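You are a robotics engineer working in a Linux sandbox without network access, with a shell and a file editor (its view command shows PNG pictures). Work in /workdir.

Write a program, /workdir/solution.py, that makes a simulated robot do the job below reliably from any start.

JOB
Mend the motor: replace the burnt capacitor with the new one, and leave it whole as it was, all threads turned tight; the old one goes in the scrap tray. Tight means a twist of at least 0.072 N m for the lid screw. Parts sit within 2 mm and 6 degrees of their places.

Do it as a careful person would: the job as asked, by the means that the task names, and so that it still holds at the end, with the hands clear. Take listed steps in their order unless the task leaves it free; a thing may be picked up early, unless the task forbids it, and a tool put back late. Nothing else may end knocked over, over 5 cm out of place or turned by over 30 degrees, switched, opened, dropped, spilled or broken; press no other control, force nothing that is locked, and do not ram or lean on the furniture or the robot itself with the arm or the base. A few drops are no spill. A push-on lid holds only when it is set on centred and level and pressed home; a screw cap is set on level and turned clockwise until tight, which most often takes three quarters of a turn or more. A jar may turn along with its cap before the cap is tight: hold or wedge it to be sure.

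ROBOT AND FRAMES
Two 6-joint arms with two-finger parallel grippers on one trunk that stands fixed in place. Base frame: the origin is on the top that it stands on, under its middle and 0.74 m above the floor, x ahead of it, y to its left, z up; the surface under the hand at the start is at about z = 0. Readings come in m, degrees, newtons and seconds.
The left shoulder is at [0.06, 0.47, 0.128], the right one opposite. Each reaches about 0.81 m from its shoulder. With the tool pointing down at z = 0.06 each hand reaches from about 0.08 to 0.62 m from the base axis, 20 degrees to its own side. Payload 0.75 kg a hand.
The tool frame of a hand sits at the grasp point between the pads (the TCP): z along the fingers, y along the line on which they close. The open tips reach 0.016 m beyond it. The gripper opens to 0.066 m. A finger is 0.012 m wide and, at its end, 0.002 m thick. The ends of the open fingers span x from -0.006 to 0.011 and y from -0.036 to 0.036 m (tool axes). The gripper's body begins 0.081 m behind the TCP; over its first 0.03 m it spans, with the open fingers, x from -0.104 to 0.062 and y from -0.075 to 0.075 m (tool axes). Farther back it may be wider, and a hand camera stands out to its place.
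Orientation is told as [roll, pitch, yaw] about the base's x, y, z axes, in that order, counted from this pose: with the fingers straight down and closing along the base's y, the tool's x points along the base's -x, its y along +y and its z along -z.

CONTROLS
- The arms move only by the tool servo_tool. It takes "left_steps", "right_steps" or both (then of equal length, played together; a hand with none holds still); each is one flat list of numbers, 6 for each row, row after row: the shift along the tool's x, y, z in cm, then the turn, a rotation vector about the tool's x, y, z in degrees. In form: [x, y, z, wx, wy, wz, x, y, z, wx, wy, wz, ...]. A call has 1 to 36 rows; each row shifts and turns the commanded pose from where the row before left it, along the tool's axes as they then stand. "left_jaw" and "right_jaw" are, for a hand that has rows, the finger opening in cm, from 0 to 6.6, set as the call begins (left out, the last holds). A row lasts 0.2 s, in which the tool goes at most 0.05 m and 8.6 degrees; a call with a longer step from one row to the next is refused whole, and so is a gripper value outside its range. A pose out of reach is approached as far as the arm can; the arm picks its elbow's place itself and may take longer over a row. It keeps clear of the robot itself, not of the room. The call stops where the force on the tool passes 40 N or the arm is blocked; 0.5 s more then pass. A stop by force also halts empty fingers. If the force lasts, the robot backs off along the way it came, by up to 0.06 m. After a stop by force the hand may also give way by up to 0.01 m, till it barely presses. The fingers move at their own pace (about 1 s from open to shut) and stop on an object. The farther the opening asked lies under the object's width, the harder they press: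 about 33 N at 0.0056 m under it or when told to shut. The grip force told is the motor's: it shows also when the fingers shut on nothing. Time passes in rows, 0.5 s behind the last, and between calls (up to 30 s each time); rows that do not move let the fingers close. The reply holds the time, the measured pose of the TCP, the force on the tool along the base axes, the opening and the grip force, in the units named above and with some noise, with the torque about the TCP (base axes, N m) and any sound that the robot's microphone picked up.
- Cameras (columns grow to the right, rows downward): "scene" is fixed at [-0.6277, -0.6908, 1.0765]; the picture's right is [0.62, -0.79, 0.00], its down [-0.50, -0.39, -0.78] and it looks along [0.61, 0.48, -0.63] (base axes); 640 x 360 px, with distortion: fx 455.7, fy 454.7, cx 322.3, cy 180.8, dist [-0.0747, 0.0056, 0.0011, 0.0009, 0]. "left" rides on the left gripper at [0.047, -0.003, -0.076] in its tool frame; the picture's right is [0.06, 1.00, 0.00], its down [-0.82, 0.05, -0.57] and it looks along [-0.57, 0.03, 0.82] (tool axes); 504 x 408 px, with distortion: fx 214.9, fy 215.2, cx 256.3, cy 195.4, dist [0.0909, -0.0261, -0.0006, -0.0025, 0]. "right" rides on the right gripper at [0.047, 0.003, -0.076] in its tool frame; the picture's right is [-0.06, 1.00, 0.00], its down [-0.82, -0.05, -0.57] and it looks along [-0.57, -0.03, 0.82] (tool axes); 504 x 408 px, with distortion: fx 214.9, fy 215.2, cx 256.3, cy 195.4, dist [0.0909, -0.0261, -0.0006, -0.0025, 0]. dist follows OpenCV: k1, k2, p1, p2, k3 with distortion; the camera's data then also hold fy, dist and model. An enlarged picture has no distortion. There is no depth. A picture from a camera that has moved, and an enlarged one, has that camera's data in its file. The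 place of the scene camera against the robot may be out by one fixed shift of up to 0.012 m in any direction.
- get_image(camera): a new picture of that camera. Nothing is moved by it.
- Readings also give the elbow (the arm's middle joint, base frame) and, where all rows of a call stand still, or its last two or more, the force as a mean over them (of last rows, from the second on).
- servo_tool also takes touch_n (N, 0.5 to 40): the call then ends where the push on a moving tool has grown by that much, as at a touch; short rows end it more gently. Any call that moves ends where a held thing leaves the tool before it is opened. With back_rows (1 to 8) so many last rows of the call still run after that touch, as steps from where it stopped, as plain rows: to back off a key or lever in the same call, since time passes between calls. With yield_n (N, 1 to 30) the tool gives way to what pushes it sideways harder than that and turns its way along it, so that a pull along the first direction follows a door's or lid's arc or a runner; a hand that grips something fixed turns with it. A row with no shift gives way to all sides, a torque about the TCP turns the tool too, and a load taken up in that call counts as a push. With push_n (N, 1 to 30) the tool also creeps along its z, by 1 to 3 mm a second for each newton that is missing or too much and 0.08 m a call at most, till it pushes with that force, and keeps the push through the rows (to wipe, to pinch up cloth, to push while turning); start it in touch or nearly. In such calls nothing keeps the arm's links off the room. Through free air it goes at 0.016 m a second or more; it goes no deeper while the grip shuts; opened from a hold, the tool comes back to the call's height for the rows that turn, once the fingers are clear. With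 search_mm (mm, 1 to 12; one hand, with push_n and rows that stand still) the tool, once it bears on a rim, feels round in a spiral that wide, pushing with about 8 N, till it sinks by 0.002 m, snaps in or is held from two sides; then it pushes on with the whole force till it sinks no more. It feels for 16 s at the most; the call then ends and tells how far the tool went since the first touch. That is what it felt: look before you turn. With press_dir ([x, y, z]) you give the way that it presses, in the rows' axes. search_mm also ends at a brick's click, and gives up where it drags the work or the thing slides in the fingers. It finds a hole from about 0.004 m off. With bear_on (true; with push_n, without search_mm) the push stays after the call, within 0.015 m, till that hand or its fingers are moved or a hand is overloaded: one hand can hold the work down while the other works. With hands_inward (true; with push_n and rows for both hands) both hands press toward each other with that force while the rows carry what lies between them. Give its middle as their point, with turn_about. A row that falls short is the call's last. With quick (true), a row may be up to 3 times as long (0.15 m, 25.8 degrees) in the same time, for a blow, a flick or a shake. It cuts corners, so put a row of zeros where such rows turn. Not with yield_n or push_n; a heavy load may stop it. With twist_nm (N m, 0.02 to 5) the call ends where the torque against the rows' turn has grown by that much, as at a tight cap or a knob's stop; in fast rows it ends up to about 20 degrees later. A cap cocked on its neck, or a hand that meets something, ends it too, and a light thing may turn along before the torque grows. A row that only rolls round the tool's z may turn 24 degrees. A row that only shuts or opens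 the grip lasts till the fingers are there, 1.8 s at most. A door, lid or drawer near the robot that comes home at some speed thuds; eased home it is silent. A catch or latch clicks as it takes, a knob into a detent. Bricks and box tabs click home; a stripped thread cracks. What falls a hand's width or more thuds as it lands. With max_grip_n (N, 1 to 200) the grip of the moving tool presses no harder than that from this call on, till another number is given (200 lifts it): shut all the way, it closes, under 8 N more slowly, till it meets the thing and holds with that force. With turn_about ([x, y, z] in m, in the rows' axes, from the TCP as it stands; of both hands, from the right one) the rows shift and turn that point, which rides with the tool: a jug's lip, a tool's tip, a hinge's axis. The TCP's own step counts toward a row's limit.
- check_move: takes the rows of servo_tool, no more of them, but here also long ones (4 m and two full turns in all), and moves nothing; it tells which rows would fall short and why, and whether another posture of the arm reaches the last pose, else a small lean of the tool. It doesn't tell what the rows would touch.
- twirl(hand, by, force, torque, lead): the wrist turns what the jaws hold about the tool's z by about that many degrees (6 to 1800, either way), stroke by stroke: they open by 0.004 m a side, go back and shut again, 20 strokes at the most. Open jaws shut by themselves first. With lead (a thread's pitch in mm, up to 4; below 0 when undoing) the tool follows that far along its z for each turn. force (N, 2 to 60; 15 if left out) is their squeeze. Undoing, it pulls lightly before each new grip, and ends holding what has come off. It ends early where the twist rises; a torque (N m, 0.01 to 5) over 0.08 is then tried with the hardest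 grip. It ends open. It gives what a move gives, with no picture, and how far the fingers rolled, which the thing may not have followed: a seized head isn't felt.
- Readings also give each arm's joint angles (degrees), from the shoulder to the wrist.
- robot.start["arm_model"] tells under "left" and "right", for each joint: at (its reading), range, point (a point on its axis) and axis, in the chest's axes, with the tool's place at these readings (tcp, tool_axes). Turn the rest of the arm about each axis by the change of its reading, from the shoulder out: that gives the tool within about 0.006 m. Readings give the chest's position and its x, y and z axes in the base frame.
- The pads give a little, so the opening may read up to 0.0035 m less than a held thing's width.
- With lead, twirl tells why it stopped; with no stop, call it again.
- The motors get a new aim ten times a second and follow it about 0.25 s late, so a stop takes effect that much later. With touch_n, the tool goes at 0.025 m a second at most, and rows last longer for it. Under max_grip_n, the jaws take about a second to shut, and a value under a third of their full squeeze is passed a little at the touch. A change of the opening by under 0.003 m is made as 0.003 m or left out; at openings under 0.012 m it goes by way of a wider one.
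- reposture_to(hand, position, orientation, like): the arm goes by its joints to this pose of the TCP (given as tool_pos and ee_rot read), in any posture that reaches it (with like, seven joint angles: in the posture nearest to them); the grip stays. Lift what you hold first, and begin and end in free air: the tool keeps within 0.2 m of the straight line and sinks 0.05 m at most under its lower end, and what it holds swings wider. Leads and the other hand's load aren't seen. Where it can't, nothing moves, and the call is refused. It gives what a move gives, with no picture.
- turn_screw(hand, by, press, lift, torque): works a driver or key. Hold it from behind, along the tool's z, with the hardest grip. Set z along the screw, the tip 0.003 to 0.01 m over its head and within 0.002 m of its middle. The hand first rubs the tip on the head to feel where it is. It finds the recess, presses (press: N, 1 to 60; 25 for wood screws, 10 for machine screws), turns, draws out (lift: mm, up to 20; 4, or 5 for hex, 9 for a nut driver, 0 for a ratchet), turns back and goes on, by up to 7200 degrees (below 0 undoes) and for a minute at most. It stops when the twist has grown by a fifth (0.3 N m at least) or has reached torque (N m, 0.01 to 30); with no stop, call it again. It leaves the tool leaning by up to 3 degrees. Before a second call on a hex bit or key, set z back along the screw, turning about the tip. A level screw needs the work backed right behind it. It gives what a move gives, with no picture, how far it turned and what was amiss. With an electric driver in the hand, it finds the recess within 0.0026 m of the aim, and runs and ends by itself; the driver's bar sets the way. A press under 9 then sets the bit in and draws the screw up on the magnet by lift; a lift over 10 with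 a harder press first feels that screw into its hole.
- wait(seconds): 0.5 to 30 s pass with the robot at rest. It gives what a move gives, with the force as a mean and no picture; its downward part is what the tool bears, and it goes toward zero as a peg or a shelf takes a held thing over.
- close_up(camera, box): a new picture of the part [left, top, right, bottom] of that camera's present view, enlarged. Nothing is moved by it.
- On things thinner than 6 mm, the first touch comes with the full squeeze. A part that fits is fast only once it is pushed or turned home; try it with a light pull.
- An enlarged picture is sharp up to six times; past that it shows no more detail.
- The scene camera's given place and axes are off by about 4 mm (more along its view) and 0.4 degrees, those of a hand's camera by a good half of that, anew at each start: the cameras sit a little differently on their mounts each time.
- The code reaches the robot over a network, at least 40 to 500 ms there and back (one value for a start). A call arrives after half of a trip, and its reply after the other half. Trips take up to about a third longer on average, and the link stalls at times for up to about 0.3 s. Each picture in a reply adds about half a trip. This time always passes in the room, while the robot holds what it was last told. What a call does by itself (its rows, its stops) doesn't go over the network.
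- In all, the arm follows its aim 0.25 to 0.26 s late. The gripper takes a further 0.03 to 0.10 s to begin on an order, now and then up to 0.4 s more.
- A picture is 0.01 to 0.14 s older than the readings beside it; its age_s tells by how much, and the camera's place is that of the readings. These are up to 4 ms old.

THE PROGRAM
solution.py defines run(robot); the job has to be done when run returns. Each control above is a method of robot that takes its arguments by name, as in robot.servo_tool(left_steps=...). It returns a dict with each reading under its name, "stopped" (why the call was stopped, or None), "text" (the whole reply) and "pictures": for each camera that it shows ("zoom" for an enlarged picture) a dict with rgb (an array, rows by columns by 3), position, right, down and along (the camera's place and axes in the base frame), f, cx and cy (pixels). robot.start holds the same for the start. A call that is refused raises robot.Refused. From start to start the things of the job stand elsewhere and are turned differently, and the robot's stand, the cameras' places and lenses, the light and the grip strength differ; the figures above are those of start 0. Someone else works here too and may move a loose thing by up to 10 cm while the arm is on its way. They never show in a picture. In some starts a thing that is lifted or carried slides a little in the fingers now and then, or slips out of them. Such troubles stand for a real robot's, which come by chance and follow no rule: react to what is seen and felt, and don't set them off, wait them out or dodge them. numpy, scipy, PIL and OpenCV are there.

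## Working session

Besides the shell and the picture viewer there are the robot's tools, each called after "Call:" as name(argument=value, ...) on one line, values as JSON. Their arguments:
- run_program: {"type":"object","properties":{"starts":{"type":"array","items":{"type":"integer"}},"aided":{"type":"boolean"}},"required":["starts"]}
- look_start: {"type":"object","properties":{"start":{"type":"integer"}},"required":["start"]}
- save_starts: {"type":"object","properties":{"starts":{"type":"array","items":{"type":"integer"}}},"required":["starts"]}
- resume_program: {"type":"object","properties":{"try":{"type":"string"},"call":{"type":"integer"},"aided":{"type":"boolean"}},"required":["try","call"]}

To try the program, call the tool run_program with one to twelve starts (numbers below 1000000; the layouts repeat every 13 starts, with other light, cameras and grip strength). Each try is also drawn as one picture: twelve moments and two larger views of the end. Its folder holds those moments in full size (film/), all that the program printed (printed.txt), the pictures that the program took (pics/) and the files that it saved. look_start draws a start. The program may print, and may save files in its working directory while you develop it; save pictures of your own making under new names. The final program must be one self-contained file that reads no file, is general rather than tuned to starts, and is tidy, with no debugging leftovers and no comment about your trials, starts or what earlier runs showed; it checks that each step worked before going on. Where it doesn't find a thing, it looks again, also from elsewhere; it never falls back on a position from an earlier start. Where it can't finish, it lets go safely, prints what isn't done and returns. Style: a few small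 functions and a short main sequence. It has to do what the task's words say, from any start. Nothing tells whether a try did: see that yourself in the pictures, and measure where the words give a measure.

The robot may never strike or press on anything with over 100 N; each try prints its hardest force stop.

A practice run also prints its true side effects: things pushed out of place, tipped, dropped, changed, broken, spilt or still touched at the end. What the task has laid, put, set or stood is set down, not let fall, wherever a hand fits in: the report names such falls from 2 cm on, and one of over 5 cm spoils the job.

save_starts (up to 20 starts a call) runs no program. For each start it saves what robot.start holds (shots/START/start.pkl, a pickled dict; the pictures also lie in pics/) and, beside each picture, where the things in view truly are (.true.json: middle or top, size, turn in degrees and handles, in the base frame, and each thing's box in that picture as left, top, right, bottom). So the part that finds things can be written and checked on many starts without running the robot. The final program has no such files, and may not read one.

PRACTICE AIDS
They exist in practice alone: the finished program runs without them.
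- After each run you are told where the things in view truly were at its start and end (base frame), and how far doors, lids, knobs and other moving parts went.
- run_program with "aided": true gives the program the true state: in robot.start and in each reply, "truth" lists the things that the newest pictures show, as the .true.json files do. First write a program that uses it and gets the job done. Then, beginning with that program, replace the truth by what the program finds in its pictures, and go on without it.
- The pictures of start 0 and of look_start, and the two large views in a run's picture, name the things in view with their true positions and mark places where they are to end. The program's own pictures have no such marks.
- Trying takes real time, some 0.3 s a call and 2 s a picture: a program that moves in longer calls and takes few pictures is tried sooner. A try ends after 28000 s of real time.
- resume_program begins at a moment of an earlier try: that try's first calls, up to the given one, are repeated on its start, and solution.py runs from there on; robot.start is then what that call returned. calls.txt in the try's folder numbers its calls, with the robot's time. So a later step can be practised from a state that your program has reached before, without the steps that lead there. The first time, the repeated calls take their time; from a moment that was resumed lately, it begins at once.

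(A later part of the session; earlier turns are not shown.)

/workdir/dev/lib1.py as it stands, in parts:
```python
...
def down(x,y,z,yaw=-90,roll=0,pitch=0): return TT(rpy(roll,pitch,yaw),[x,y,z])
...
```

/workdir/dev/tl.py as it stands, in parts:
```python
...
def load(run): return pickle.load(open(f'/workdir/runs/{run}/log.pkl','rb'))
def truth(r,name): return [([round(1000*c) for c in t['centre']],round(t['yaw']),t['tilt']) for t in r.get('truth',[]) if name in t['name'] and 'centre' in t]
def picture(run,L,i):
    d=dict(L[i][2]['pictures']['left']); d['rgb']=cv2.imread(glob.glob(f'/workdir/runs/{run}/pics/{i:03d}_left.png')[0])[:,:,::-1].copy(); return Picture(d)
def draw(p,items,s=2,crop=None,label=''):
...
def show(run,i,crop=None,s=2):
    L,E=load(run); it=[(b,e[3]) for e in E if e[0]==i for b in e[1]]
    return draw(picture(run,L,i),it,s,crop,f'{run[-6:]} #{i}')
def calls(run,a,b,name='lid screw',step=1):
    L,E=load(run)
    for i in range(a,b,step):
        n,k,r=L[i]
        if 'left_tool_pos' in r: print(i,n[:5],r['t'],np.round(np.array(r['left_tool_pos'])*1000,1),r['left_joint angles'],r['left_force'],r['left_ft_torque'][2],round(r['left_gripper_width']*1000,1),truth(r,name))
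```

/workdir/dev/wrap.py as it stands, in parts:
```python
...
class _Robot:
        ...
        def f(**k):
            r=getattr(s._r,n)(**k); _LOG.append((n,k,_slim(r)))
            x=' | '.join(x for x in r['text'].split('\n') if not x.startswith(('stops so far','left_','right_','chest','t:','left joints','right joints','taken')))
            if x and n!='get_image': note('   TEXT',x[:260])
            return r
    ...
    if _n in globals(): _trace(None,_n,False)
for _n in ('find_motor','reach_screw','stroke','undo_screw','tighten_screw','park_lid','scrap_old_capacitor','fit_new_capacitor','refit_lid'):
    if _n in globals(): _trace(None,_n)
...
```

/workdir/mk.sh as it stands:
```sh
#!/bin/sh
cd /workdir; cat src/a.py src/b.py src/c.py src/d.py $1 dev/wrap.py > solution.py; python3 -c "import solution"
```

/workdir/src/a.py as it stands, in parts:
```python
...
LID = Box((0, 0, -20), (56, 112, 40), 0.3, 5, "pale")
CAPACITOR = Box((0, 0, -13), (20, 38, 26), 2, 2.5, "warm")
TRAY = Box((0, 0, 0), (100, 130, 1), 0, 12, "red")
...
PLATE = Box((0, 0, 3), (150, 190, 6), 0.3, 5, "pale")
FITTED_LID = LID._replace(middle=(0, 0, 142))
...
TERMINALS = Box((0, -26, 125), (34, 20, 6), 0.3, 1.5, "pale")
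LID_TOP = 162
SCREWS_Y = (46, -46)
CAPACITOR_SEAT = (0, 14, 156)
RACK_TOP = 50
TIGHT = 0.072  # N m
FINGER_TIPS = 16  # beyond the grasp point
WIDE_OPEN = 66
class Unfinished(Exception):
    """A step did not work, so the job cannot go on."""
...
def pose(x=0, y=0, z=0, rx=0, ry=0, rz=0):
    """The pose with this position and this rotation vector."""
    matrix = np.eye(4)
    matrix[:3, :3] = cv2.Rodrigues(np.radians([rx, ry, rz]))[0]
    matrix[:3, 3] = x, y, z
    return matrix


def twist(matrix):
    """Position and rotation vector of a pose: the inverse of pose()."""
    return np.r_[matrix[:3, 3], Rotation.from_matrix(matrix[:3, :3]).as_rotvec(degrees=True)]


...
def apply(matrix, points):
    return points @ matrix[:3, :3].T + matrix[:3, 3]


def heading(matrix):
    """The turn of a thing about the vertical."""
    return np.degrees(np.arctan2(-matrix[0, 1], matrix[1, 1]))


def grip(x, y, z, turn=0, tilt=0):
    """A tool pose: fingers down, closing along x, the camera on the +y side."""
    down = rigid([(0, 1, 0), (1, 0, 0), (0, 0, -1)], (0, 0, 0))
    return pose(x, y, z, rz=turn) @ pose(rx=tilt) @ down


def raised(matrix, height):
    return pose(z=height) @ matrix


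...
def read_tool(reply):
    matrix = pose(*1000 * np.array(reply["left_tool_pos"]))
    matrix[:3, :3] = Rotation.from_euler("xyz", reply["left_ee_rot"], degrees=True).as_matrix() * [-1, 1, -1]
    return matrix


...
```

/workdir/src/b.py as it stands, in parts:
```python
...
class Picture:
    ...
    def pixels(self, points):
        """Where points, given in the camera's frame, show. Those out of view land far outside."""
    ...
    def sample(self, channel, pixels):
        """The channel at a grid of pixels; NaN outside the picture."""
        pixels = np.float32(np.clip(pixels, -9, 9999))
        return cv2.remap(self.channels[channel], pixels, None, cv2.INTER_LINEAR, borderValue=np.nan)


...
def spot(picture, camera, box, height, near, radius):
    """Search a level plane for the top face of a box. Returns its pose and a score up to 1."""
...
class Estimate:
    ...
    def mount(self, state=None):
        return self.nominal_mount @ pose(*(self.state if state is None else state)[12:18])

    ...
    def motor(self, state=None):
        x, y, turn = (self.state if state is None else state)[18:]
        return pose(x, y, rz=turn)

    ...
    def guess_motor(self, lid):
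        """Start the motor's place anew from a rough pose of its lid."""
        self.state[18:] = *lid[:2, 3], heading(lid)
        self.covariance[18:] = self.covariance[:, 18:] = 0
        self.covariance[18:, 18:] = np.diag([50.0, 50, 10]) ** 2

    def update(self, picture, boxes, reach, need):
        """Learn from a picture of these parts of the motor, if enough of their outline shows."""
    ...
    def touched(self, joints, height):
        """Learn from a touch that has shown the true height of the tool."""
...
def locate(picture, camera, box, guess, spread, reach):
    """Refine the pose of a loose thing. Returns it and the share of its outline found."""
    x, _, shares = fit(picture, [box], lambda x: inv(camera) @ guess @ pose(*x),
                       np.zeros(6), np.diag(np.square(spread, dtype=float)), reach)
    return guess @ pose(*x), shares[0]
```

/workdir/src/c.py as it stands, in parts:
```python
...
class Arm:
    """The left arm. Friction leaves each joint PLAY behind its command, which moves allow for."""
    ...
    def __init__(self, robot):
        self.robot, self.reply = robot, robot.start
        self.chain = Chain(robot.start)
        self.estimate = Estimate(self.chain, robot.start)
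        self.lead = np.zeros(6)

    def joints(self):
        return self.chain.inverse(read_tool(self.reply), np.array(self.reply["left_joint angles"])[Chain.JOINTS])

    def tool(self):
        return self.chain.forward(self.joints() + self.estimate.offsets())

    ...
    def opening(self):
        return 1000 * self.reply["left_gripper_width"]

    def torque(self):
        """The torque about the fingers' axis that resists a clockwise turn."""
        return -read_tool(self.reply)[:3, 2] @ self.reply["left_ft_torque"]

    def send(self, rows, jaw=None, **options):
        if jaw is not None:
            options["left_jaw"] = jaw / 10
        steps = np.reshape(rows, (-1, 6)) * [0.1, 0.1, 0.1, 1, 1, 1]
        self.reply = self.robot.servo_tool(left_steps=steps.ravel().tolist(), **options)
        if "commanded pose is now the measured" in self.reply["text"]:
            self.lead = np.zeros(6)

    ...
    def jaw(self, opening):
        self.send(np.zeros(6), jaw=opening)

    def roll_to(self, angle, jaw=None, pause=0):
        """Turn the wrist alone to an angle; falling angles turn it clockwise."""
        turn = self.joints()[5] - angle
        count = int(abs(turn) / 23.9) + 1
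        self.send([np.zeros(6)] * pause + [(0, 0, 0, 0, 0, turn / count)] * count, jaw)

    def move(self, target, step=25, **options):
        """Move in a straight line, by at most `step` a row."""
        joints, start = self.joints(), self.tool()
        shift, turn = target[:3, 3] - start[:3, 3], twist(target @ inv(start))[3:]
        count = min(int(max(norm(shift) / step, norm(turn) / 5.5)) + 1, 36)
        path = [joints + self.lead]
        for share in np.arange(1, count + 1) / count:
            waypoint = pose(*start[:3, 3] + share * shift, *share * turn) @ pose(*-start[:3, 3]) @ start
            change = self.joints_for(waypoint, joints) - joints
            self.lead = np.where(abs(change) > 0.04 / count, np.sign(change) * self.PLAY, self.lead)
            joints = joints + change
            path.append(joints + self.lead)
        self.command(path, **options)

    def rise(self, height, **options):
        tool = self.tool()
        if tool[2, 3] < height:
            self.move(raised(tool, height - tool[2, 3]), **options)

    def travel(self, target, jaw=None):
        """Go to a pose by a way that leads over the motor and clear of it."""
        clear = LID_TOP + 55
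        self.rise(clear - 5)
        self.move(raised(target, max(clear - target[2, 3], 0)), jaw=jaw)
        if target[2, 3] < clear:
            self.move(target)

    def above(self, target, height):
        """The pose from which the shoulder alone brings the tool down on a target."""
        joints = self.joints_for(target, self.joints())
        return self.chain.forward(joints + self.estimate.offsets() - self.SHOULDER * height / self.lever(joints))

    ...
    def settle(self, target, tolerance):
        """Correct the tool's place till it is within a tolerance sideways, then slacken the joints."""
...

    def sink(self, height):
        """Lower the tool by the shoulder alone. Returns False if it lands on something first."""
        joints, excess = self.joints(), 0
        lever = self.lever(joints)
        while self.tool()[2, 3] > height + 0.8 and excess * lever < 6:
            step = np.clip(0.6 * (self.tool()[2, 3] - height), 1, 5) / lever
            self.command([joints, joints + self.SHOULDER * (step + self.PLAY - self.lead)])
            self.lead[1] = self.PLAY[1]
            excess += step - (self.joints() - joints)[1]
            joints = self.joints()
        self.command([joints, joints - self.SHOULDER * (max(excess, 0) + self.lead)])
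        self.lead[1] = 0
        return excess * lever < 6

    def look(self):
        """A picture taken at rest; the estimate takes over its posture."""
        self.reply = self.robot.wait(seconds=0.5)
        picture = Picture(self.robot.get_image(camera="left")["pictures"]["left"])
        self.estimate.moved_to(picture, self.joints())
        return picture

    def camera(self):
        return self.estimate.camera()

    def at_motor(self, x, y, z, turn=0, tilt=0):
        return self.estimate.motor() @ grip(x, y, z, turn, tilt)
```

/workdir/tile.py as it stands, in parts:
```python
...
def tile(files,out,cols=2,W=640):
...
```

```bash
cd /workdir; cat > t.py <<'E'
exec(open('dev/tl.py').read())
ims=[show('034_start201',i,(166,20,346,230),3) for i in (150,169,176,182,185,194)]+[show('034_start202',i,(166,20,346,230),3) for i in (175,)]+[show('034_start201',113,(166,20,346,230),3)]
tile(ims,'v/a.png',4,400)
for run,a,b in (('034_start201',162,192),):
    L,E=load(run)
    for i in range(a,b): print(i,L[i][0][:5],L[i][2].get('left_force'),truth(L[i][2],'new cap'))
E
python3 t.py
```

```text
Traceback (most recent call last):
  File "/workdir/t.py", line 2, in <module>
    ims=[show('034_start201',i,(166,20,346,230),3) for i in (150,169,176,182,185,194)]+[show('034_start202',i,(166,20,346,230),3) for i in (175,)]+[show('034_start201',113,(166,20,346,230),3)]
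         ~~~~^^^^^^^^^^^^^^^^^^^^^^^^^^^^^^^^^^^^^
  File "<string>", line 18, in show
  File "<string>", line 8, in picture
IndexError: list index out of range
```

View /workdir/v/a.png

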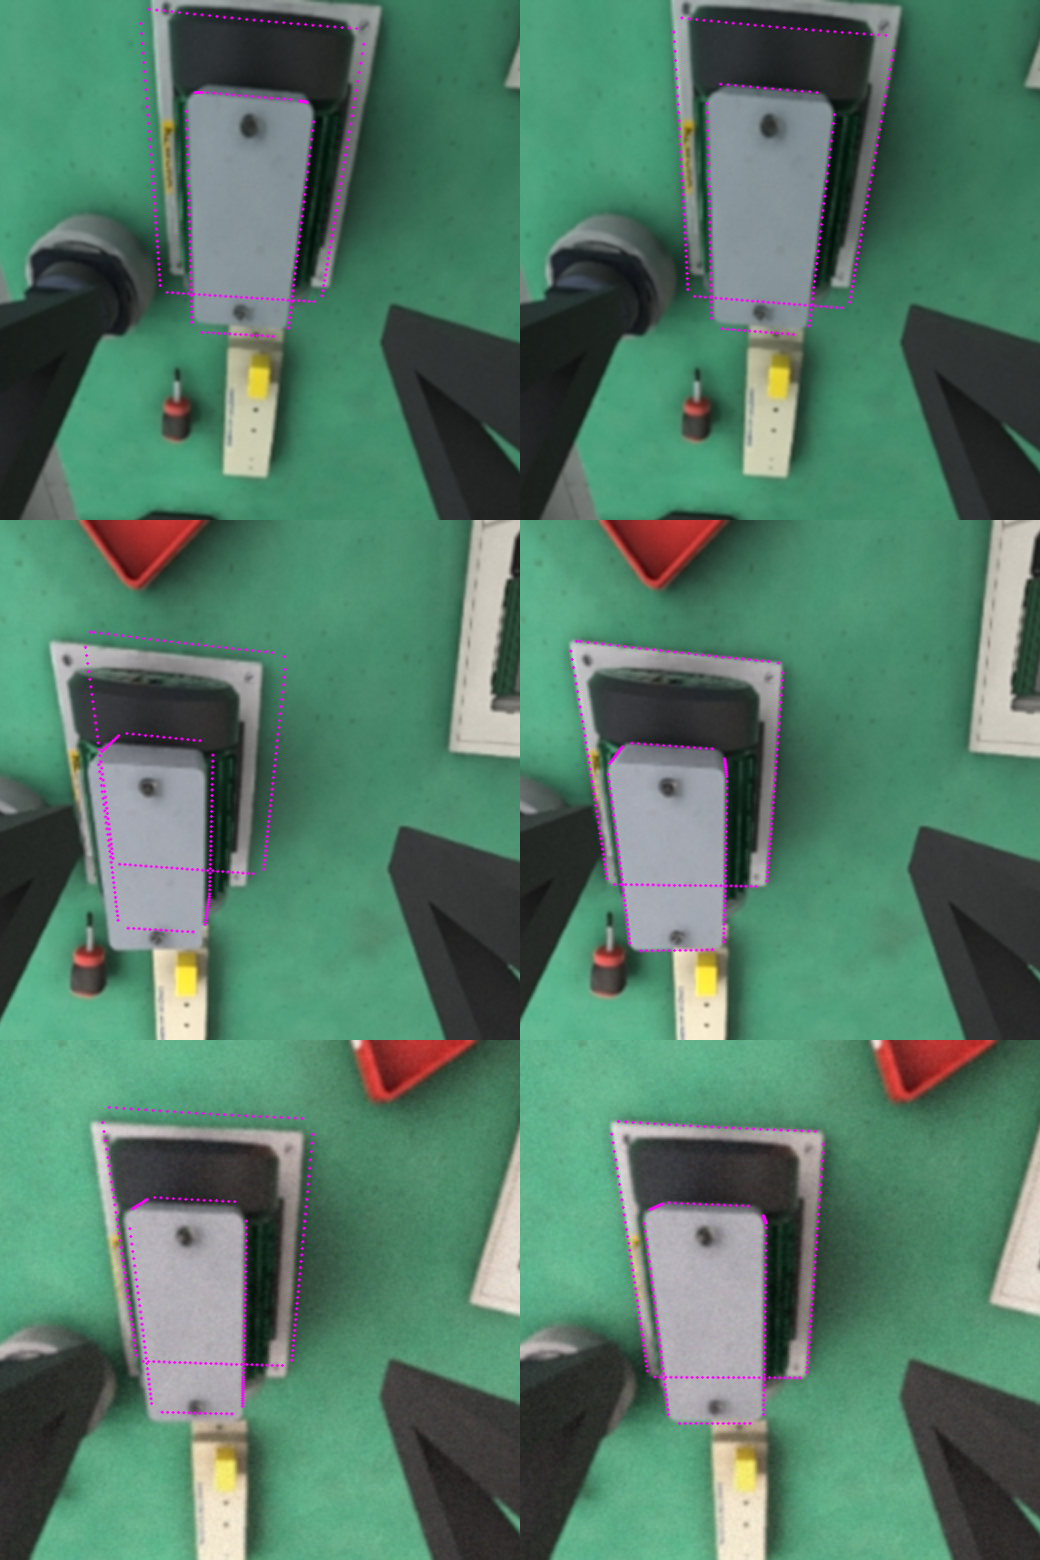

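```bash
cd /workdir; ls runs/034_start201/pics | grep left.png | tr '\n' ' '; python3 - <<'E'
exec(open('/workdir/dev/tl.py').read())
L,E=load('034_start201'); print([i for i,x in enumerate(L) if x[0]=='get_image'])
E
```

```text
000_left.png 004_left.png 007_left.png 012_left.png 015_left.png 019_left.png 022_left.png 028_left.png 065_left.png 103_left.png 107_left.png 138_left.png 156_left.png 159_left.png 176_left.png 179_left.png 199_left.png 207_left.png 213_left.png 217_left.png 220_left.png 226_left.png 231_left.png 249_left.png 256_left.png 260_left.png 268_left.png 272_left.png 276_left.png 377_left.png [3, 6, 10, 13, 16, 19, 24, 52, 81, 85, 113, 129, 132, 147, 150, 169, 176, 182, 185, 188, 194, 198, 215, 222, 226, 233, 237, 241, 336]
```

```bash
cd /workdir; python3 - <<'E'
s=open('dev/tl.py').read()
s=s.replace("cv2.imread(glob.glob(f'/workdir/runs/{run}/pics/{i:03d}_left.png')[0])","cv2.imread(sorted(glob.glob(f'/workdir/runs/{run}/pics/*_left.png'),key=lambda f:int(f.split('/')[-1].split('_')[0]))[sum(x[0]=='get_image' for x in L[:i+1])])")
open('dev/tl.py','w').write(s)
E
python3 t.py
```

```text
162 servo [0.0, -0.1, 0.5] [([156, -83, 34], -90, 0)]
163 servo [0.4, -2.7, -0.1] [([156, -83, 34], -90, 1)]
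164 servo [-0.8, -1.3, -2.4] [([157, -82, 52], -90, 1)]
165 servo [-1.8, 8.3, -3.2] [([157, -80, 208], -90, 1)]
166 servo [1.4, -4.9, 1.0] [([140, 77, 204], -90, 1)]
167 servo [1.4, -5.4, 1.0] [([141, 79, 188], -90, 1)]
168 wait [1.1, -5.0, 0.8] [([141, 79, 187], -90, 1)]
169 get_i None [([141, 79, 187], -90, 1)]
170 servo [1.0, -4.3, 0.4] [([139, 113, 162], -91, 6)]
171 servo [-0.6, 1.6, 1.6] [([140, 113, 155], -90, 5)]
172 servo [-0.4, 3.9, -2.1] [([138, 113, 155], -91, 5)]
173 servo [-0.4, -1.0, 1.9] [([139, 113, 154], -91, 5)]
174 servo [-0.3, 1.4, 0.3] [([140, 113, 153], -91, 5)]
175 wait [-1.6, -0.1, 1.4] [([140, 113, 153], -91, 5)]
176 get_i None [([140, 113, 153], -91, 5)]
177 servo [-0.4, 1.1, 0.6] [([140, 113, 150], -91, 5)]
178 servo [-1.9, 5.4, 5.3] [([140, 112, 147], -91, 4)]
179 servo [-2.3, 9.1, 10.8] [([140, 112, 147], -91, 4)]
180 servo [-0.4, -0.2, 1.8] [([140, 112, 147], -91, 4)]
181 wait [0.2, -1.0, 0.7] [([140, 112, 147], -91, 4)]
182 get_i None [([140, 112, 147], -91, 4)]
183 servo [0.4, -2.2, 1.1] [([140, 115, 143], -90, 4)]
184 wait [0.7, -0.5, 1.6] [([140, 115, 143], -90, 4)]
185 get_i None [([140, 115, 143], -90, 4)]
186 servo [-1.3, 12.7, 29.7] [([140, 114, 140], -90, 0)]
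187 wait [-2.4, 13.3, 29.5] [([140, 114, 140], -90, 0)]
188 get_i None [([140, 114, 140], -90, 0)]
189 servo [2.0, 4.1, 10.5] [([140, 114, 140], -90, 0)]
190 servo [0.1, -0.6, -2.7] [([140, 114, 140], -90, 0)]
191 servo [-1.2, 3.6, -3.0] [([140, 114, 140], -90, 0)]
```

View /workdir/v/a.png

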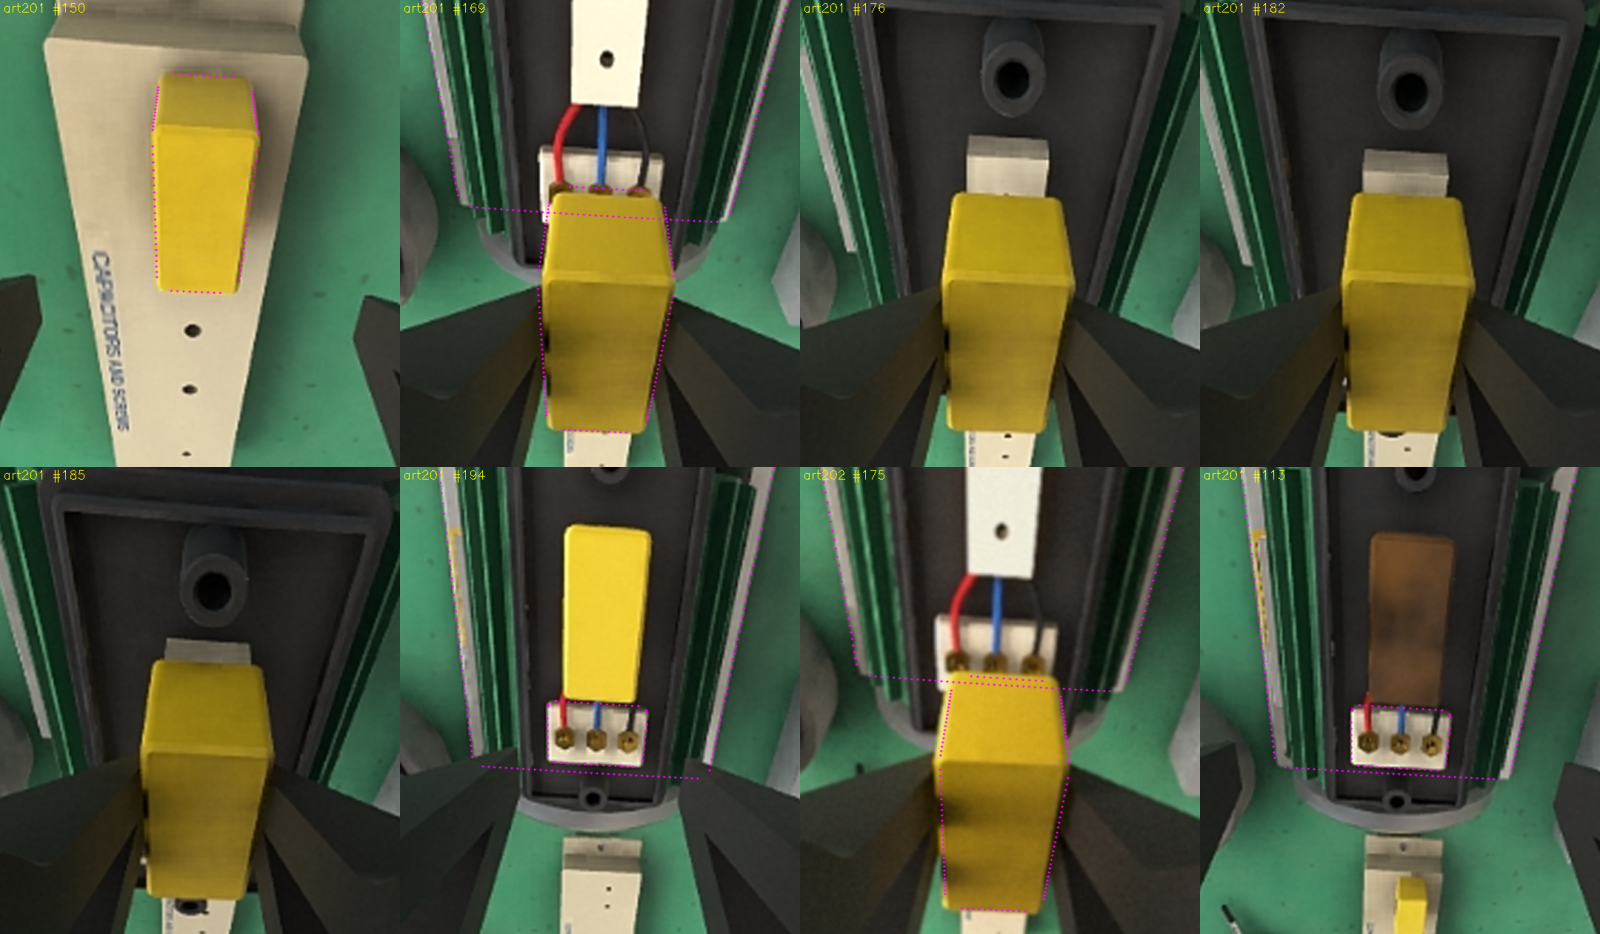

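```bash
cd /workdir; grep -v "TEXT stops so far: 1, the hardest at 41 N$" runs/034_start200/notes.txt | awk -F'[# ]' '$2>=112 && $2<=154' | cut -c1-260; cat > t.py <<'E'
exec(open('dev/tl.py').read())
calls('034_start200',128,157,'burnt')
E
python3 t.py | cut -c1-180; grep -v "TEXT stops so far: 1, the hardest at 41 N$" runs/034_start200/notes.txt | awk -F'[# ]' '$2>=226 && $2<=262' | cut -c1-200;
```

```text
#113 sink (7) False t210 [144.6 -66.2  29.7] [ 2.3  1.2 -0.3] F[0.9, -3.5, 2.2] w55.0
#114 jaw (1)  t211 [144.5 -66.1  29.6] [ 2.3  1.3 -0.3] F[1.7, -3.5, 0.1] w65.9
#114 park_lid (32) [297.   13.6  40.    0.    0.    0.8] t211 [144.5 -66.1  29.6] [ 2.3  1.3 -0.3] F[1.7, -3.5, 0.1] w65.9
#119   fit [150, 34] [0.48 0.7 ] moved [-0.1  0.   0.3 -0.  -0.  -0. ]
#120 jaw (1)  t220 [ -2.   -9.1 214.6] [-0.2  0.1  0.1] F[0.3, -0.8, -1.3] w33.9
#122 settle (2)  t224 [ -0.3  14.  177.7] [-4.  -1.1 -0.3] F[0.7, -2.8, -1.1] w33.9
#130 sink (8) True t232 [  0.9  12.1 151.2] [ 0.2 -0.2 -0.4] F[0.4, 1.0, -1.0] w33.9
#131 jaw (1)  t233 [  0.4  11.9 151.2] [ 0.1  0.  -0.4] F[0.5, -2.4, 1.0] w18.7
#132    TEXT heard: pop
#136 spot (0) ([ 49.8 288.8  30.    0.    0.  -25. ] 0.931) 
#136   fit [100] [0.98] moved [-0.2  1.   2.7 -0.2  0.  -1.6]
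#136 find_near (2) [ 50.  289.8  32.7  -0.2   0.  -26.6] 
#139 spot (0) ([ 47.4 288.8  30.    0.    0.  -25. ] 0.389) 
#139   fit [100] [0.81] moved [-0.2 -0.9  0.6  0.2 -0.1 -1.8]
#139 find_near (2) [ 46.8 288.1  30.6   0.1  -0.1 -26.8] 
#139 find (7) [ 46.8 288.1  30.    0.    0.  -26.8] 
#152    TEXT stops so far: 1, the hardest at 41 N | stopped in row 1 (left hand): the force on the tool passed its limit at 41 N (the readings are from after the stop); the commanded pose is now the measured one
#153 sink (12) False t262 [-99.6 199.3  25.8] [10.1 -1.  -0.7] F[-0.7, -2.4, -3.3] w18.7
#154 jaw (1)  t263 [-99.4 199.2  26.1] [10.  -1.  -0.6] F[-0.4, -2.4, -2.5] w33.9
#154 scrap_old_capacitor (40)  t263 [-99.4 199.2  26.1] [10.  -1.  -0.6] F[-0.4, -2.4, -2.5] w33.9
128 servo 229.8 [144.6 118.2 154.1] [75.7, 3.0, 0.0, 100.6, 1.4, 77.8, -11.0] [0.6, 0.5, 1.1] 0.02 33.9 [([140, 114, 140], -90, 0)]
129 servo 230.7 [144.6 118.4 152.3] [75.7, 3.3, 0.0, 100.6, 1.4, 77.9, -11.0] [0.6, 2.1, -1.1] 0.0 33.9 [([140, 114, 140], -90, 0)]
130 servo 231.7 [144.7 118.6 152.2] [75.7, 3.3, 0.0, 100.6, 1.3, 77.9, -11.0] [0.4, 1.0, -1.0] 0.02 33.9 [([140, 114, 140], -90, 0)]
131 servo 233.3 [144.2 118.3 152.2] [75.7, 3.3, 0.0, 100.6, 1.5, 78.0, -11.1] [0.5, -2.4, 1.0] -0.03 18.7 [([140, 114, 140], -90, 0)]
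132 servo 237.9 [143.8 119.3 187.1] [75.8, 2.1, 0.0, 95.3, 1.4, 84.8, -11.0] [0.1, -0.2, -3.1] 0.0 18.7 [([140, 115, 175], -90, 0)]
133 servo 239.0 [144.1 118.6 212.6] [75.8, 1.6, 0.0, 91.0, 1.4, 89.2, -11.0] [0.3, 0.2, -3.2] 0.01 18.7 [([140, 114, 200], -90, 0)]
134 servo 241.4 [158.3 313.  233.1] [55.8, -32.6, 0.0, 118.8, 1.9, 94.6, -31.2] [1.7, -3.3, 1.6] 0.03 18.7 [([158, 311, 222], -90, 1)]
135 wait 242.7 [158.3 314.2 233.2] [55.7, -32.8, 0.0, 118.9, 1.9, 94.7, -31.3] [1.3, -2.6, 0.1] -0.01 18.7 [([158, 312, 222], -90, 1)]
137 servo 245.0 [ 47.6 297.4 231.3] [92.3, -33.8, 0.0, 119.9, 1.6, 96.4, 5.1] [0.1, 2.8, -2.8] -0.01 18.7 [([44, 292, 220], -90, 1)]
138 wait 246.2 [ 46.8 296.9 231.9] [92.6, -33.8, 0.0, 119.8, 1.6, 96.4, 5.3] [1.5, 2.6, -1.2] 0.01 18.7 [([43, 292, 220], -90, 1)]
140 servo 247.7 [ 41.9 295.  219.1] [94.2, -34.2, 0.0, 122.4, 1.5, 93.1, 6.8] [0.9, -3.8, 1.6] -0.02 18.7 [([37, 290, 208], -91, 1)]
141 servo 249.9 [ 43.4 295.9  58.6] [93.7, -23.8, 0.0, 147.9, 1.8, 57.9, 6.4] [0.8, 0.1, 2.4] 0.0 18.7 [([38, 291, 47], -90, 0)]
142 servo 250.8 [ 44.  297.9  51.8] [93.8, -21.7, 0.0, 148.0, 1.6, 57.5, 6.6] [-0.3, 0.1, 1.2] 0.0 18.7 [([38, 293, 40], -90, 2)]
143 servo 251.7 [ 44.4 299.9  47.3] [93.7, -20.3, 0.0, 148.1, 1.6, 57.4, 6.4] [0.3, -0.5, 2.8] -0.03 18.7 [([39, 296, 35], -90, 3)]
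144 servo 252.8 [ 44.4 302.5  42.1] [93.8, -18.6, 0.0, 148.1, 1.5, 57.4, 6.7] [-0.4, 1.1, 0.7] 0.0 18.7 [([39, 298, 30], -90, 5)]
145 servo 253.7 [ 44.8 305.1  36.8] [93.9, -16.9, 0.0, 148.2, 1.5, 57.3, 6.7] [0.4, 0.4, 1.5] 0.01 18.7 [([39, 301, 25], -90, 7)]
146 servo 254.7 [ 44.6 306.7  33.8] [93.9, -15.8, 0.0, 148.2, 1.4, 57.2, 6.7] [0.4, 2.4, 14.4] 0.0 18.7 [([39, 303, 22], -90, 8)]
147 servo 255.6 [ 44.8 307.1  32.9] [93.9, -15.2, 0.0, 148.0, 1.4, 57.5, 6.8] [2.0, 7.5, 30.0] -0.01 19.1 [([39, 304, 21], -91, 5)]
148 servo 256.6 [ 44.7 307.9  30. ] [93.8, -14.0, 0.0, 147.8, 1.5, 57.5, 6.6] [1.0, 3.9, 37.0] 0.02 18.7 [([39, 305, 21], -91, 0)]
149 servo 257.6 [ 45.1 308.2  26. ] [93.8, -12.3, 0.0, 147.5, 1.4, 57.4, 6.7] [0.9, -1.7, 35.3] -0.04 19.1 [([39, 305, 21], -91, 0)]
150 servo 258.6 [ 45.  309.4  21.9] [93.9, -10.7, 0.0, 147.4, 1.4, 57.1, 6.8] [1.2, -5.5, 31.1] -0.04 19.1 [([40, 305, 21], -91, 0)]
151 servo 259.6 [ 45.  309.5  21.6] [94.0, -10.6, 0.0, 147.4, 1.3, 57.1, 6.9] [2.4, -2.7, 35.7] 0.0 18.7 [([39, 305, 21], -91, 1)]
152 servo 260.8 [ 44.5 309.6  21.6] [94.0, -10.5, 0.0, 147.3, 1.4, 57.2, 6.9] [0.6, 0.3, 7.2] 0.0 18.7 [([39, 305, 21], -91, 1)]
153 servo 261.8 [ 44.4 305.8  27.3] [94.1, -12.6, 0.0, 147.3, 1.2, 57.2, 7.1] [-0.7, -2.4, -3.3] -0.02 18.7 [([39, 302, 27], -91, 2)]
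154 servo 263.0 [ 44.6 305.7  27.6] [94.0, -12.7, 0.0, 147.3, 1.2, 57.2, 7.1] [-0.4, -2.4, -2.5] 0.01 33.9 [([35, 293, 22], -88, 30)]
155 servo 265.4 [ 43.7 309.2 213.4] [94.0, -30.4, 0.0, 121.8, 1.5, 99.5, 6.7] [-0.1, -0.5, -2.1] -0.03 33.9 [([22, 298, 14], -99, 90)]
156 servo 269.6 [164.  -73.9 211.4] [77.8, 39.1, 0.0, 34.4, 3.9, 97.7, -8.8] [-1.9, 9.5, -4.3] 0.04 65.9 [([22, 298, 14], -99, 90)]
#227   fit [150] [0.16] moved [ 0.1  0.   0.2 -0.  -0.   0. ]
#227   fit [56] [0.81] moved [-0.1  2.6 -0.4  0.2  0.2 -0.3]
#227 held_pose (0) [ -17.4   -0.1  -10.6 -126.8 -127.4   -0. ] 
#229 settle (2)  t373 [  0.4  18.8 173.5] [-2.4 -0.9  0.3] F[0.9, -3.3, -0.5] w55.0
#231   fit [150] [0.08] moved [ 0.  -0.1  0.1 -0.  -0.  -0. ]
#231   fit [56] [0.84] moved [0.  0.  0.  0.  0.1 0. ]
#231 held_pose (0) [ -17.4   -0.   -10.6 -126.7 -127.4   -0.1] 
#235 settle (4)  t379 [  0.   18.2 167.6] [-1.6 -0.8  0.2] F[0.5, 1.6, 0.4] w55.0
#237   fit [150] [0.09] moved [ 0.  -0.   0.1 -0.  -0.   0. ]
#237   fit [56] [0.83] moved [ 0.  0.  0.  0.  0. -0.]
#237 held_pose (0) [ -17.3   -0.   -10.6 -126.7 -127.3   -0.2] 
#241 sink (4) True t384 [  0.1  16.8 157.3] [-0.  -0.3  0.1] F[0.0, -1.9, -0.4] w55.0
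#244 jaw (1)  t387 [  0.2  16.7 157.5] [-0.1 -0.4  0.1] F[1.5, -1.5, -0.5] w65.9
#247   fit [56, 150] [0.87 0.56] moved [-0.   0.4 -0.3  0.1  0.  -0.1]
#247 refit_lid (44)  t391 [ -0.   16.5 223.8] [-0.4 -0.6  0.1] F[0.2, -1.0, -1.6] w65.9
#251   fit [56, 150] [0.91 0.79] moved [-0.   0.3 -0.2  0.  -0.  -0.1]
#252 jaw (1)  t397 [  1.1  47.  203.9] [ 0.5 -0.   0.1] F[0.1, -0.7, 1.7] w18.3
#255 settle (2)  t400 [ -0.4  47.  184.8] [-1.3 -0.5  0.1] F[-0.9, 1.9, -0.5] w18.3
#259 sink (4) False t404 [  0.1  45.6 177.9] [ 0.1 -0.   0.1] F[-0.1, 0.1, 2.8] w18.3
#259 reach_screw (12)  t404 [  0.1  45.6 178. ] [ 0.1 -0.   0.1] F[-0.1, 0.1, 2.8] w18.3
#261 stroke (2)  t412 [  0.7  45.9 177.7] [   0.2   -0.1 -141.3] F[1.0, -2.3, 0.8] w7.8
```

```bash
cd /workdir; python3 - <<'E'
s=open('src/c.py').read()
old=s[s.index('    def roll_to'):s.index('    def move(')]
new='''    def roll_to(self, angle, step=23.9, jaw=None, **options):
        """Set the jaw, then turn the wrist alone to an angle; falling angles turn it clockwise."""
        turn = self.joints()[5] - angle
        count = int(abs(turn) / step) + 1
        pause = 0 if jaw is None else 3 if jaw else 5
        self.send([np.zeros(6)] * pause + [(0, 0, 0, 0, 0, turn / count)] * count, jaw, **options)

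'''
s=s.replace(old,new)
old=s[s.index('    def sink'):s.index('    def look')]
new='''    def sink(self, height):
        """Lower the tool by the shoulder alone. Returns whether it landed on something first."""
        joints, excess, landed = self.joints(), 0, False
        lever = self.lever(joints)
        while self.tool()[2, 3] > height + 0.8 and not landed:
            step = np.clip(0.6 * (self.tool()[2, 3] - height), 1, 5) / lever
            self.command([joints, joints + self.SHOULDER * (step + self.PLAY - self.lead)])
            self.lead[1] = self.PLAY[1]
            excess += step - (self.joints() - joints)[1]
            joints = self.joints()
            landed = excess > 0.9 or self.reply["left_force"][2] > 12
        self.lead[1] = self.PLAY[1] / 4
        self.command([joints + self.SHOULDER * (max(excess, 0) + self.PLAY), joints + self.SHOULDER * self.lead])
        return landed

'''
s=s.replace(old,new)
s=s.replace('''    def torque(self):
        """The torque about the fingers' axis that resists a clockwise turn."""
        return -read_tool(self.reply)[:3, 2] @ self.reply["left_ft_torque"]
''','''    def reports(self, words):
        return words in self.reply["text"]
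''')
s=s.replace('''if "commanded pose is now the measured" in self.reply["text"]:''','''if self.reports("commanded pose is now the measured"):''')
s=s.replace('''            self.lead = np.zeros(6)

    def command''','''            self.lead = np.zeros(6)
        if self.reports("left the tool"):
            raise Unfinished("a part slipped out of the fingers")

    def command''')
open('src/c.py','w').write(s)
E
cat > src/d.py <<'E'

# ---------------------------------------------------------------- finding things

def find_motor(arm):
    """Find the motor, and learn the arm's errors from views of it with the wrist rolled."""
    estimate = arm.estimate
    arm.rise(300, jaw=WIDE_OPEN)
    for x, y in ((160, 150), (200, 0), (160, 280)):
        arm.move(grip(x, y, 320))
        picture = arm.look()
        estimate.guess_motor(spot(picture, arm.camera(), LID, LID_TOP, (x, y - 40), 200)[0])
        if estimate.update(picture, [FITTED_LID], 8, need=0.6):
            arm.move(arm.at_motor(0, 50, 260))
            if estimate.update(arm.look(), [FITTED_LID, PLATE], 12, need=0.6):
                break
    else:
        raise Unfinished("the motor was not found")
    arm.move(arm.at_motor(0, 0, 240))
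    for angle in (-15, -105, 75, 155):
        arm.roll_to(angle)
        estimate.update(arm.look(), [FITTED_LID, PLATE], 8, need=(0.6, 0))
    arm.roll_to(-15)


def find_near(arm, box, near, radius):
    """The pose of an upright thing in the present view, or None."""
    picture = arm.look()
    guess = spot(picture, arm.camera(), box, near[2, 3], near[:2, 3], radius)[0]
    found, share = locate(picture, arm.camera(), box, guess, (5, 5, 3, 0.7, 0.7, 5), 5)
    return found if share > 0.55 else None


def find(arm, box, near, view, jaw=None):
    """Search for a thing around a place, then go to its `view` till it is seen to stay put."""
    for shift in ((0, 0, 0), (0, 40, 80), (70, 0, 60), (0, -60, 60), (0, 100, 100)):
        place = pose(*shift) @ near
        for _ in range(4):
            arm.travel(pose(*place[:3, 3]) @ view, jaw)
            found = find_near(arm, box, pose(*place[:2, 3], near[2, 3]), 130)
            if found is None:
                break
            if norm(found[:3, 3] - place[:3, 3]) < 25:
                return pose(*found[:2, 3], near[2, 3], rz=heading(found))
            place = found
    raise Unfinished("a part was not found")


def held_pose(arm, box, held):
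    """Measure the pose of the held thing in the tool's frame anew."""
    found, share = locate(arm.look(), arm.estimate.mount(), box, held, (1.5, 2.5, 2.5, 1.5, 1, 1.5), 8)
    return found


def free_place(arm):
    """A bare patch of table beside the motor, to park the lid on."""
    arm.travel(arm.at_motor(90, -70, 260))
    picture = arm.look()
    patch = np.dstack([*np.meshgrid(np.arange(-50, 51, 2), np.arange(-75, 76, 2)), np.zeros((76, 51))])
    for x, y in ((145, -90), (145, -50), (200, -70), (145, 0), (220, 0)):
        place = arm.estimate.motor() @ pose(x, y)
        colour = picture.sample("green", picture.pixels(apply(inv(arm.camera()) @ place, patch)))
        if np.mean(abs(colour - np.nanmedian(colour)) > 0.12) < 0.03:
            return raised(place, LID.size[2])
    raise Unfinished("there is no room to put the lid down")


# ---------------------------------------------------------------- handling

def take(arm, box, place, hold):
    """Grip a thing that is near `place` with the tool at `hold` on it. Returns its pose in the tool."""
    arm.travel(arm.above(place @ hold, 35), WIDE_OPEN)
    found, share = locate(arm.look(), arm.camera(), box, place, (3, 3, 1.5, 0.5, 0.5, 2), 8)
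    if share < 0.5:
        raise Unfinished("a part is not where it was seen")
    arm.settle(arm.above(found @ hold, 28), 1)
    arm.sink((found @ hold)[2, 3])
    arm.jaw(0)
    if abs(arm.opening() + 1 - box.size[0]) > 2.5:
        raise Unfinished("the fingers did not get hold of a part")
    return inv(arm.tool()) @ found


def set_down(arm, target):
    """Lower what is held till it rests near the target, and let go."""
    arm.travel(raised(target, 25))
    for _ in range(3):
        arm.move(raised(target, -15), step=3, touch_n=6)
        if arm.tool()[2, 3] < target[2, 3] + 6:
            break
    arm.jaw(min(arm.opening() + 14, WIDE_OPEN))


def attempt(step, arm, *arguments):
    """Do a step; if it fails, start it afresh, three times at most."""
    for tries_left in (2, 1, 0):
        try:
            return step(arm, *arguments)
        except Unfinished as problem:
            if not tries_left:
                raise
            print(f"{step.__name__}: {problem}; trying again")
            arm.jaw(min(arm.opening() + 14, WIDE_OPEN))
            arm.rise(LID_TOP + 55, step=8)
            arm.roll_to(-15)


# ---------------------------------------------------------------- screws

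STROKE = 155


def reach_screw(arm, y):
    """Put the open fingers around the head of a screw, their tips on the lid."""
    arm.travel(arm.at_motor(0, y, LID_TOP + 45), WIDE_OPEN)
    arm.estimate.update(arm.look(), [FITTED_LID, PLATE], 5, need=(0.25, 0))
    arm.jaw(18)
    target = arm.at_motor(0, y, LID_TOP + FINGER_TIPS)
    arm.move(arm.above(target, 12), step=8)
    arm.settle(arm.above(target, 8), 0.7)
    if not arm.sink(target[2, 3] - 9):
        raise Unfinished("the lid was not felt beside a screw")
    arm.estimate.touched(arm.joints(), target[2, 3])


def stroke(arm, start, end, **options):
    """Grip a screw's head with the wrist at `start`, and turn it. Returns whether it resisted."""
    arm.roll_to(start, jaw=17)
    arm.roll_to(end, jaw=0, **options)
    if not 6 < arm.opening() < 10:
        raise Unfinished("the fingers missed a screw")
    return arm.reports("torque grew")


def leave_screw(arm):
    arm.jaw(18)
    arm.rise(LID_TOP + 45, step=8)
    arm.roll_to(-15)


def undo_screw(arm, y):
    reach_screw(arm, y)
    for _ in range(6):
        stroke(arm, -STROKE, STROKE)
    leave_screw(arm)


def tighten_screw(arm, y):
    """Run a screw in fast till it resists, then turn it slowly till it bears the full twist."""
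    reach_screw(arm, y)
    for _ in range(9):
        if stroke(arm, STROKE, -STROKE, twist_nm=0.06) and stroke(arm, 0, -30, step=2, twist_nm=1.05 * TIGHT):
            return leave_screw(arm)
    raise Unfinished("a screw did not get tight")


# ---------------------------------------------------------------- lid and capacitors

LID_HOLD = grip(0, 20, -11)
CAPACITOR_HOLD = grip(0, -2.5, -4, tilt=-12)


def park_lid(arm):
    place = free_place(arm)
    held = take(arm, LID, arm.estimate.motor() @ pose(z=LID_TOP), LID_HOLD)
    height = arm.tool()[2, 3]
    arm.move(raised(arm.tool(), 14), step=2)
    if arm.tool()[2, 3] < height + 7:
        raise Unfinished("the lid does not come off")
    set_down(arm, place @ inv(held))
    return place


def look_into_box(arm):
    arm.travel(arm.at_motor(0, -10, 215))
    picture = arm.look()
    arm.estimate.update(picture, [PLATE, TERMINALS], 5, need=(0.3, 0))
    return locate(picture, arm.camera(), CAPACITOR, arm.estimate.motor() @ pose(*CAPACITOR_SEAT), (1, 1, 4, 2, 2, 1), 5)


def scrap_old_capacitor(arm):
    look_into_box(arm)
    take(arm, CAPACITOR, arm.estimate.motor() @ pose(*CAPACITOR_SEAT), CAPACITOR_HOLD)
    arm.move(raised(arm.tool(), 36), step=2)
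    tray = find(arm, TRAY, pose(170, 310, 30), grip(0, 0, 200))
    set_down(arm, grip(*tray[:2, 3], 33))
    arm.rise(120)
    arm.look()


def push_down(arm, seconds, **options):
    """Press straight down. Returns whether something snapped home."""
    arm.send(np.zeros((5 * seconds, 6)), press_dir=(-arm.tool()[2, :3]).tolist(), **options)
    return arm.reports("snap")


def fit_new_capacitor(arm):
    near = arm.estimate.motor() @ pose(16, -183, RACK_TOP)
    held = take(arm, CAPACITOR, find(arm, CAPACITOR, near, grip(0, 5, 70, tilt=-12), WIDE_OPEN), CAPACITOR_HOLD)
    arm.move(raised(arm.tool(), 25), step=4)
    seat = arm.estimate.motor() @ pose(*CAPACITOR_SEAT)
    arm.travel(raised(seat, 25) @ inv(held))
    held = held_pose(arm, CAPACITOR, held)
    target = raised(seat, 6) @ inv(held)
    arm.settle(arm.above(target, 10), 0.7)
    arm.look()
    arm.sink(target[2, 3] - 6)
    snapped = push_down(arm, 1, push_n=15, search_mm=4) or any(push_down(arm, 2, push_n=n) for n in (18, 22, 26, 30))
    arm.look()
    arm.jaw(34)
    look_into_box(arm)
    if not snapped:
        raise Unfinished("the capacitor did not snap home")


def refit_lid(arm, place):
    held = take(arm, LID, find(arm, LID, place, grip(0, 20, 110), WIDE_OPEN), LID_HOLD)
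    seat = arm.estimate.motor() @ pose(z=LID_TOP)
    arm.travel(raised(seat, 30) @ inv(held))
    held = held_pose(arm, LID, held)
    target = raised(seat, 6.5) @ inv(held)
    arm.settle(arm.above(target, 10), 0.6)
    arm.sink(target[2, 3])
    held = held_pose(arm, LID, held)
    arm.jaw(WIDE_OPEN)
    arm.travel(arm.at_motor(0, 30, 230))
    picture = arm.look()
    arm.estimate.update(picture, [PLATE], 5, need=0.3)
    locate(picture, arm.camera(), LID, arm.estimate.motor() @ pose(z=LID_TOP), (3, 3, 3, 2, 2, 2), 8)


def run(robot):
    arm = Arm(robot)
    try:
        find_motor(arm)
        for y in SCREWS_Y:
            attempt(undo_screw, arm, y)
        place = park_lid(arm)
        scrap_old_capacitor(arm)
        fit_new_capacitor(arm)
        refit_lid(arm, place)
        for y in SCREWS_Y * 2:
            attempt(tighten_screw, arm, y)
    except (Unfinished, robot.Refused) as problem:
        print("Not done:", problem)
        arm.look()
    arm.rise(280)
E
sed -i "s/'find_motor','reach_screw'/'find_motor','take','set_down','push_down','reach_screw'/" dev/wrap.py; ./mk.sh
```

```text
(no output)
```

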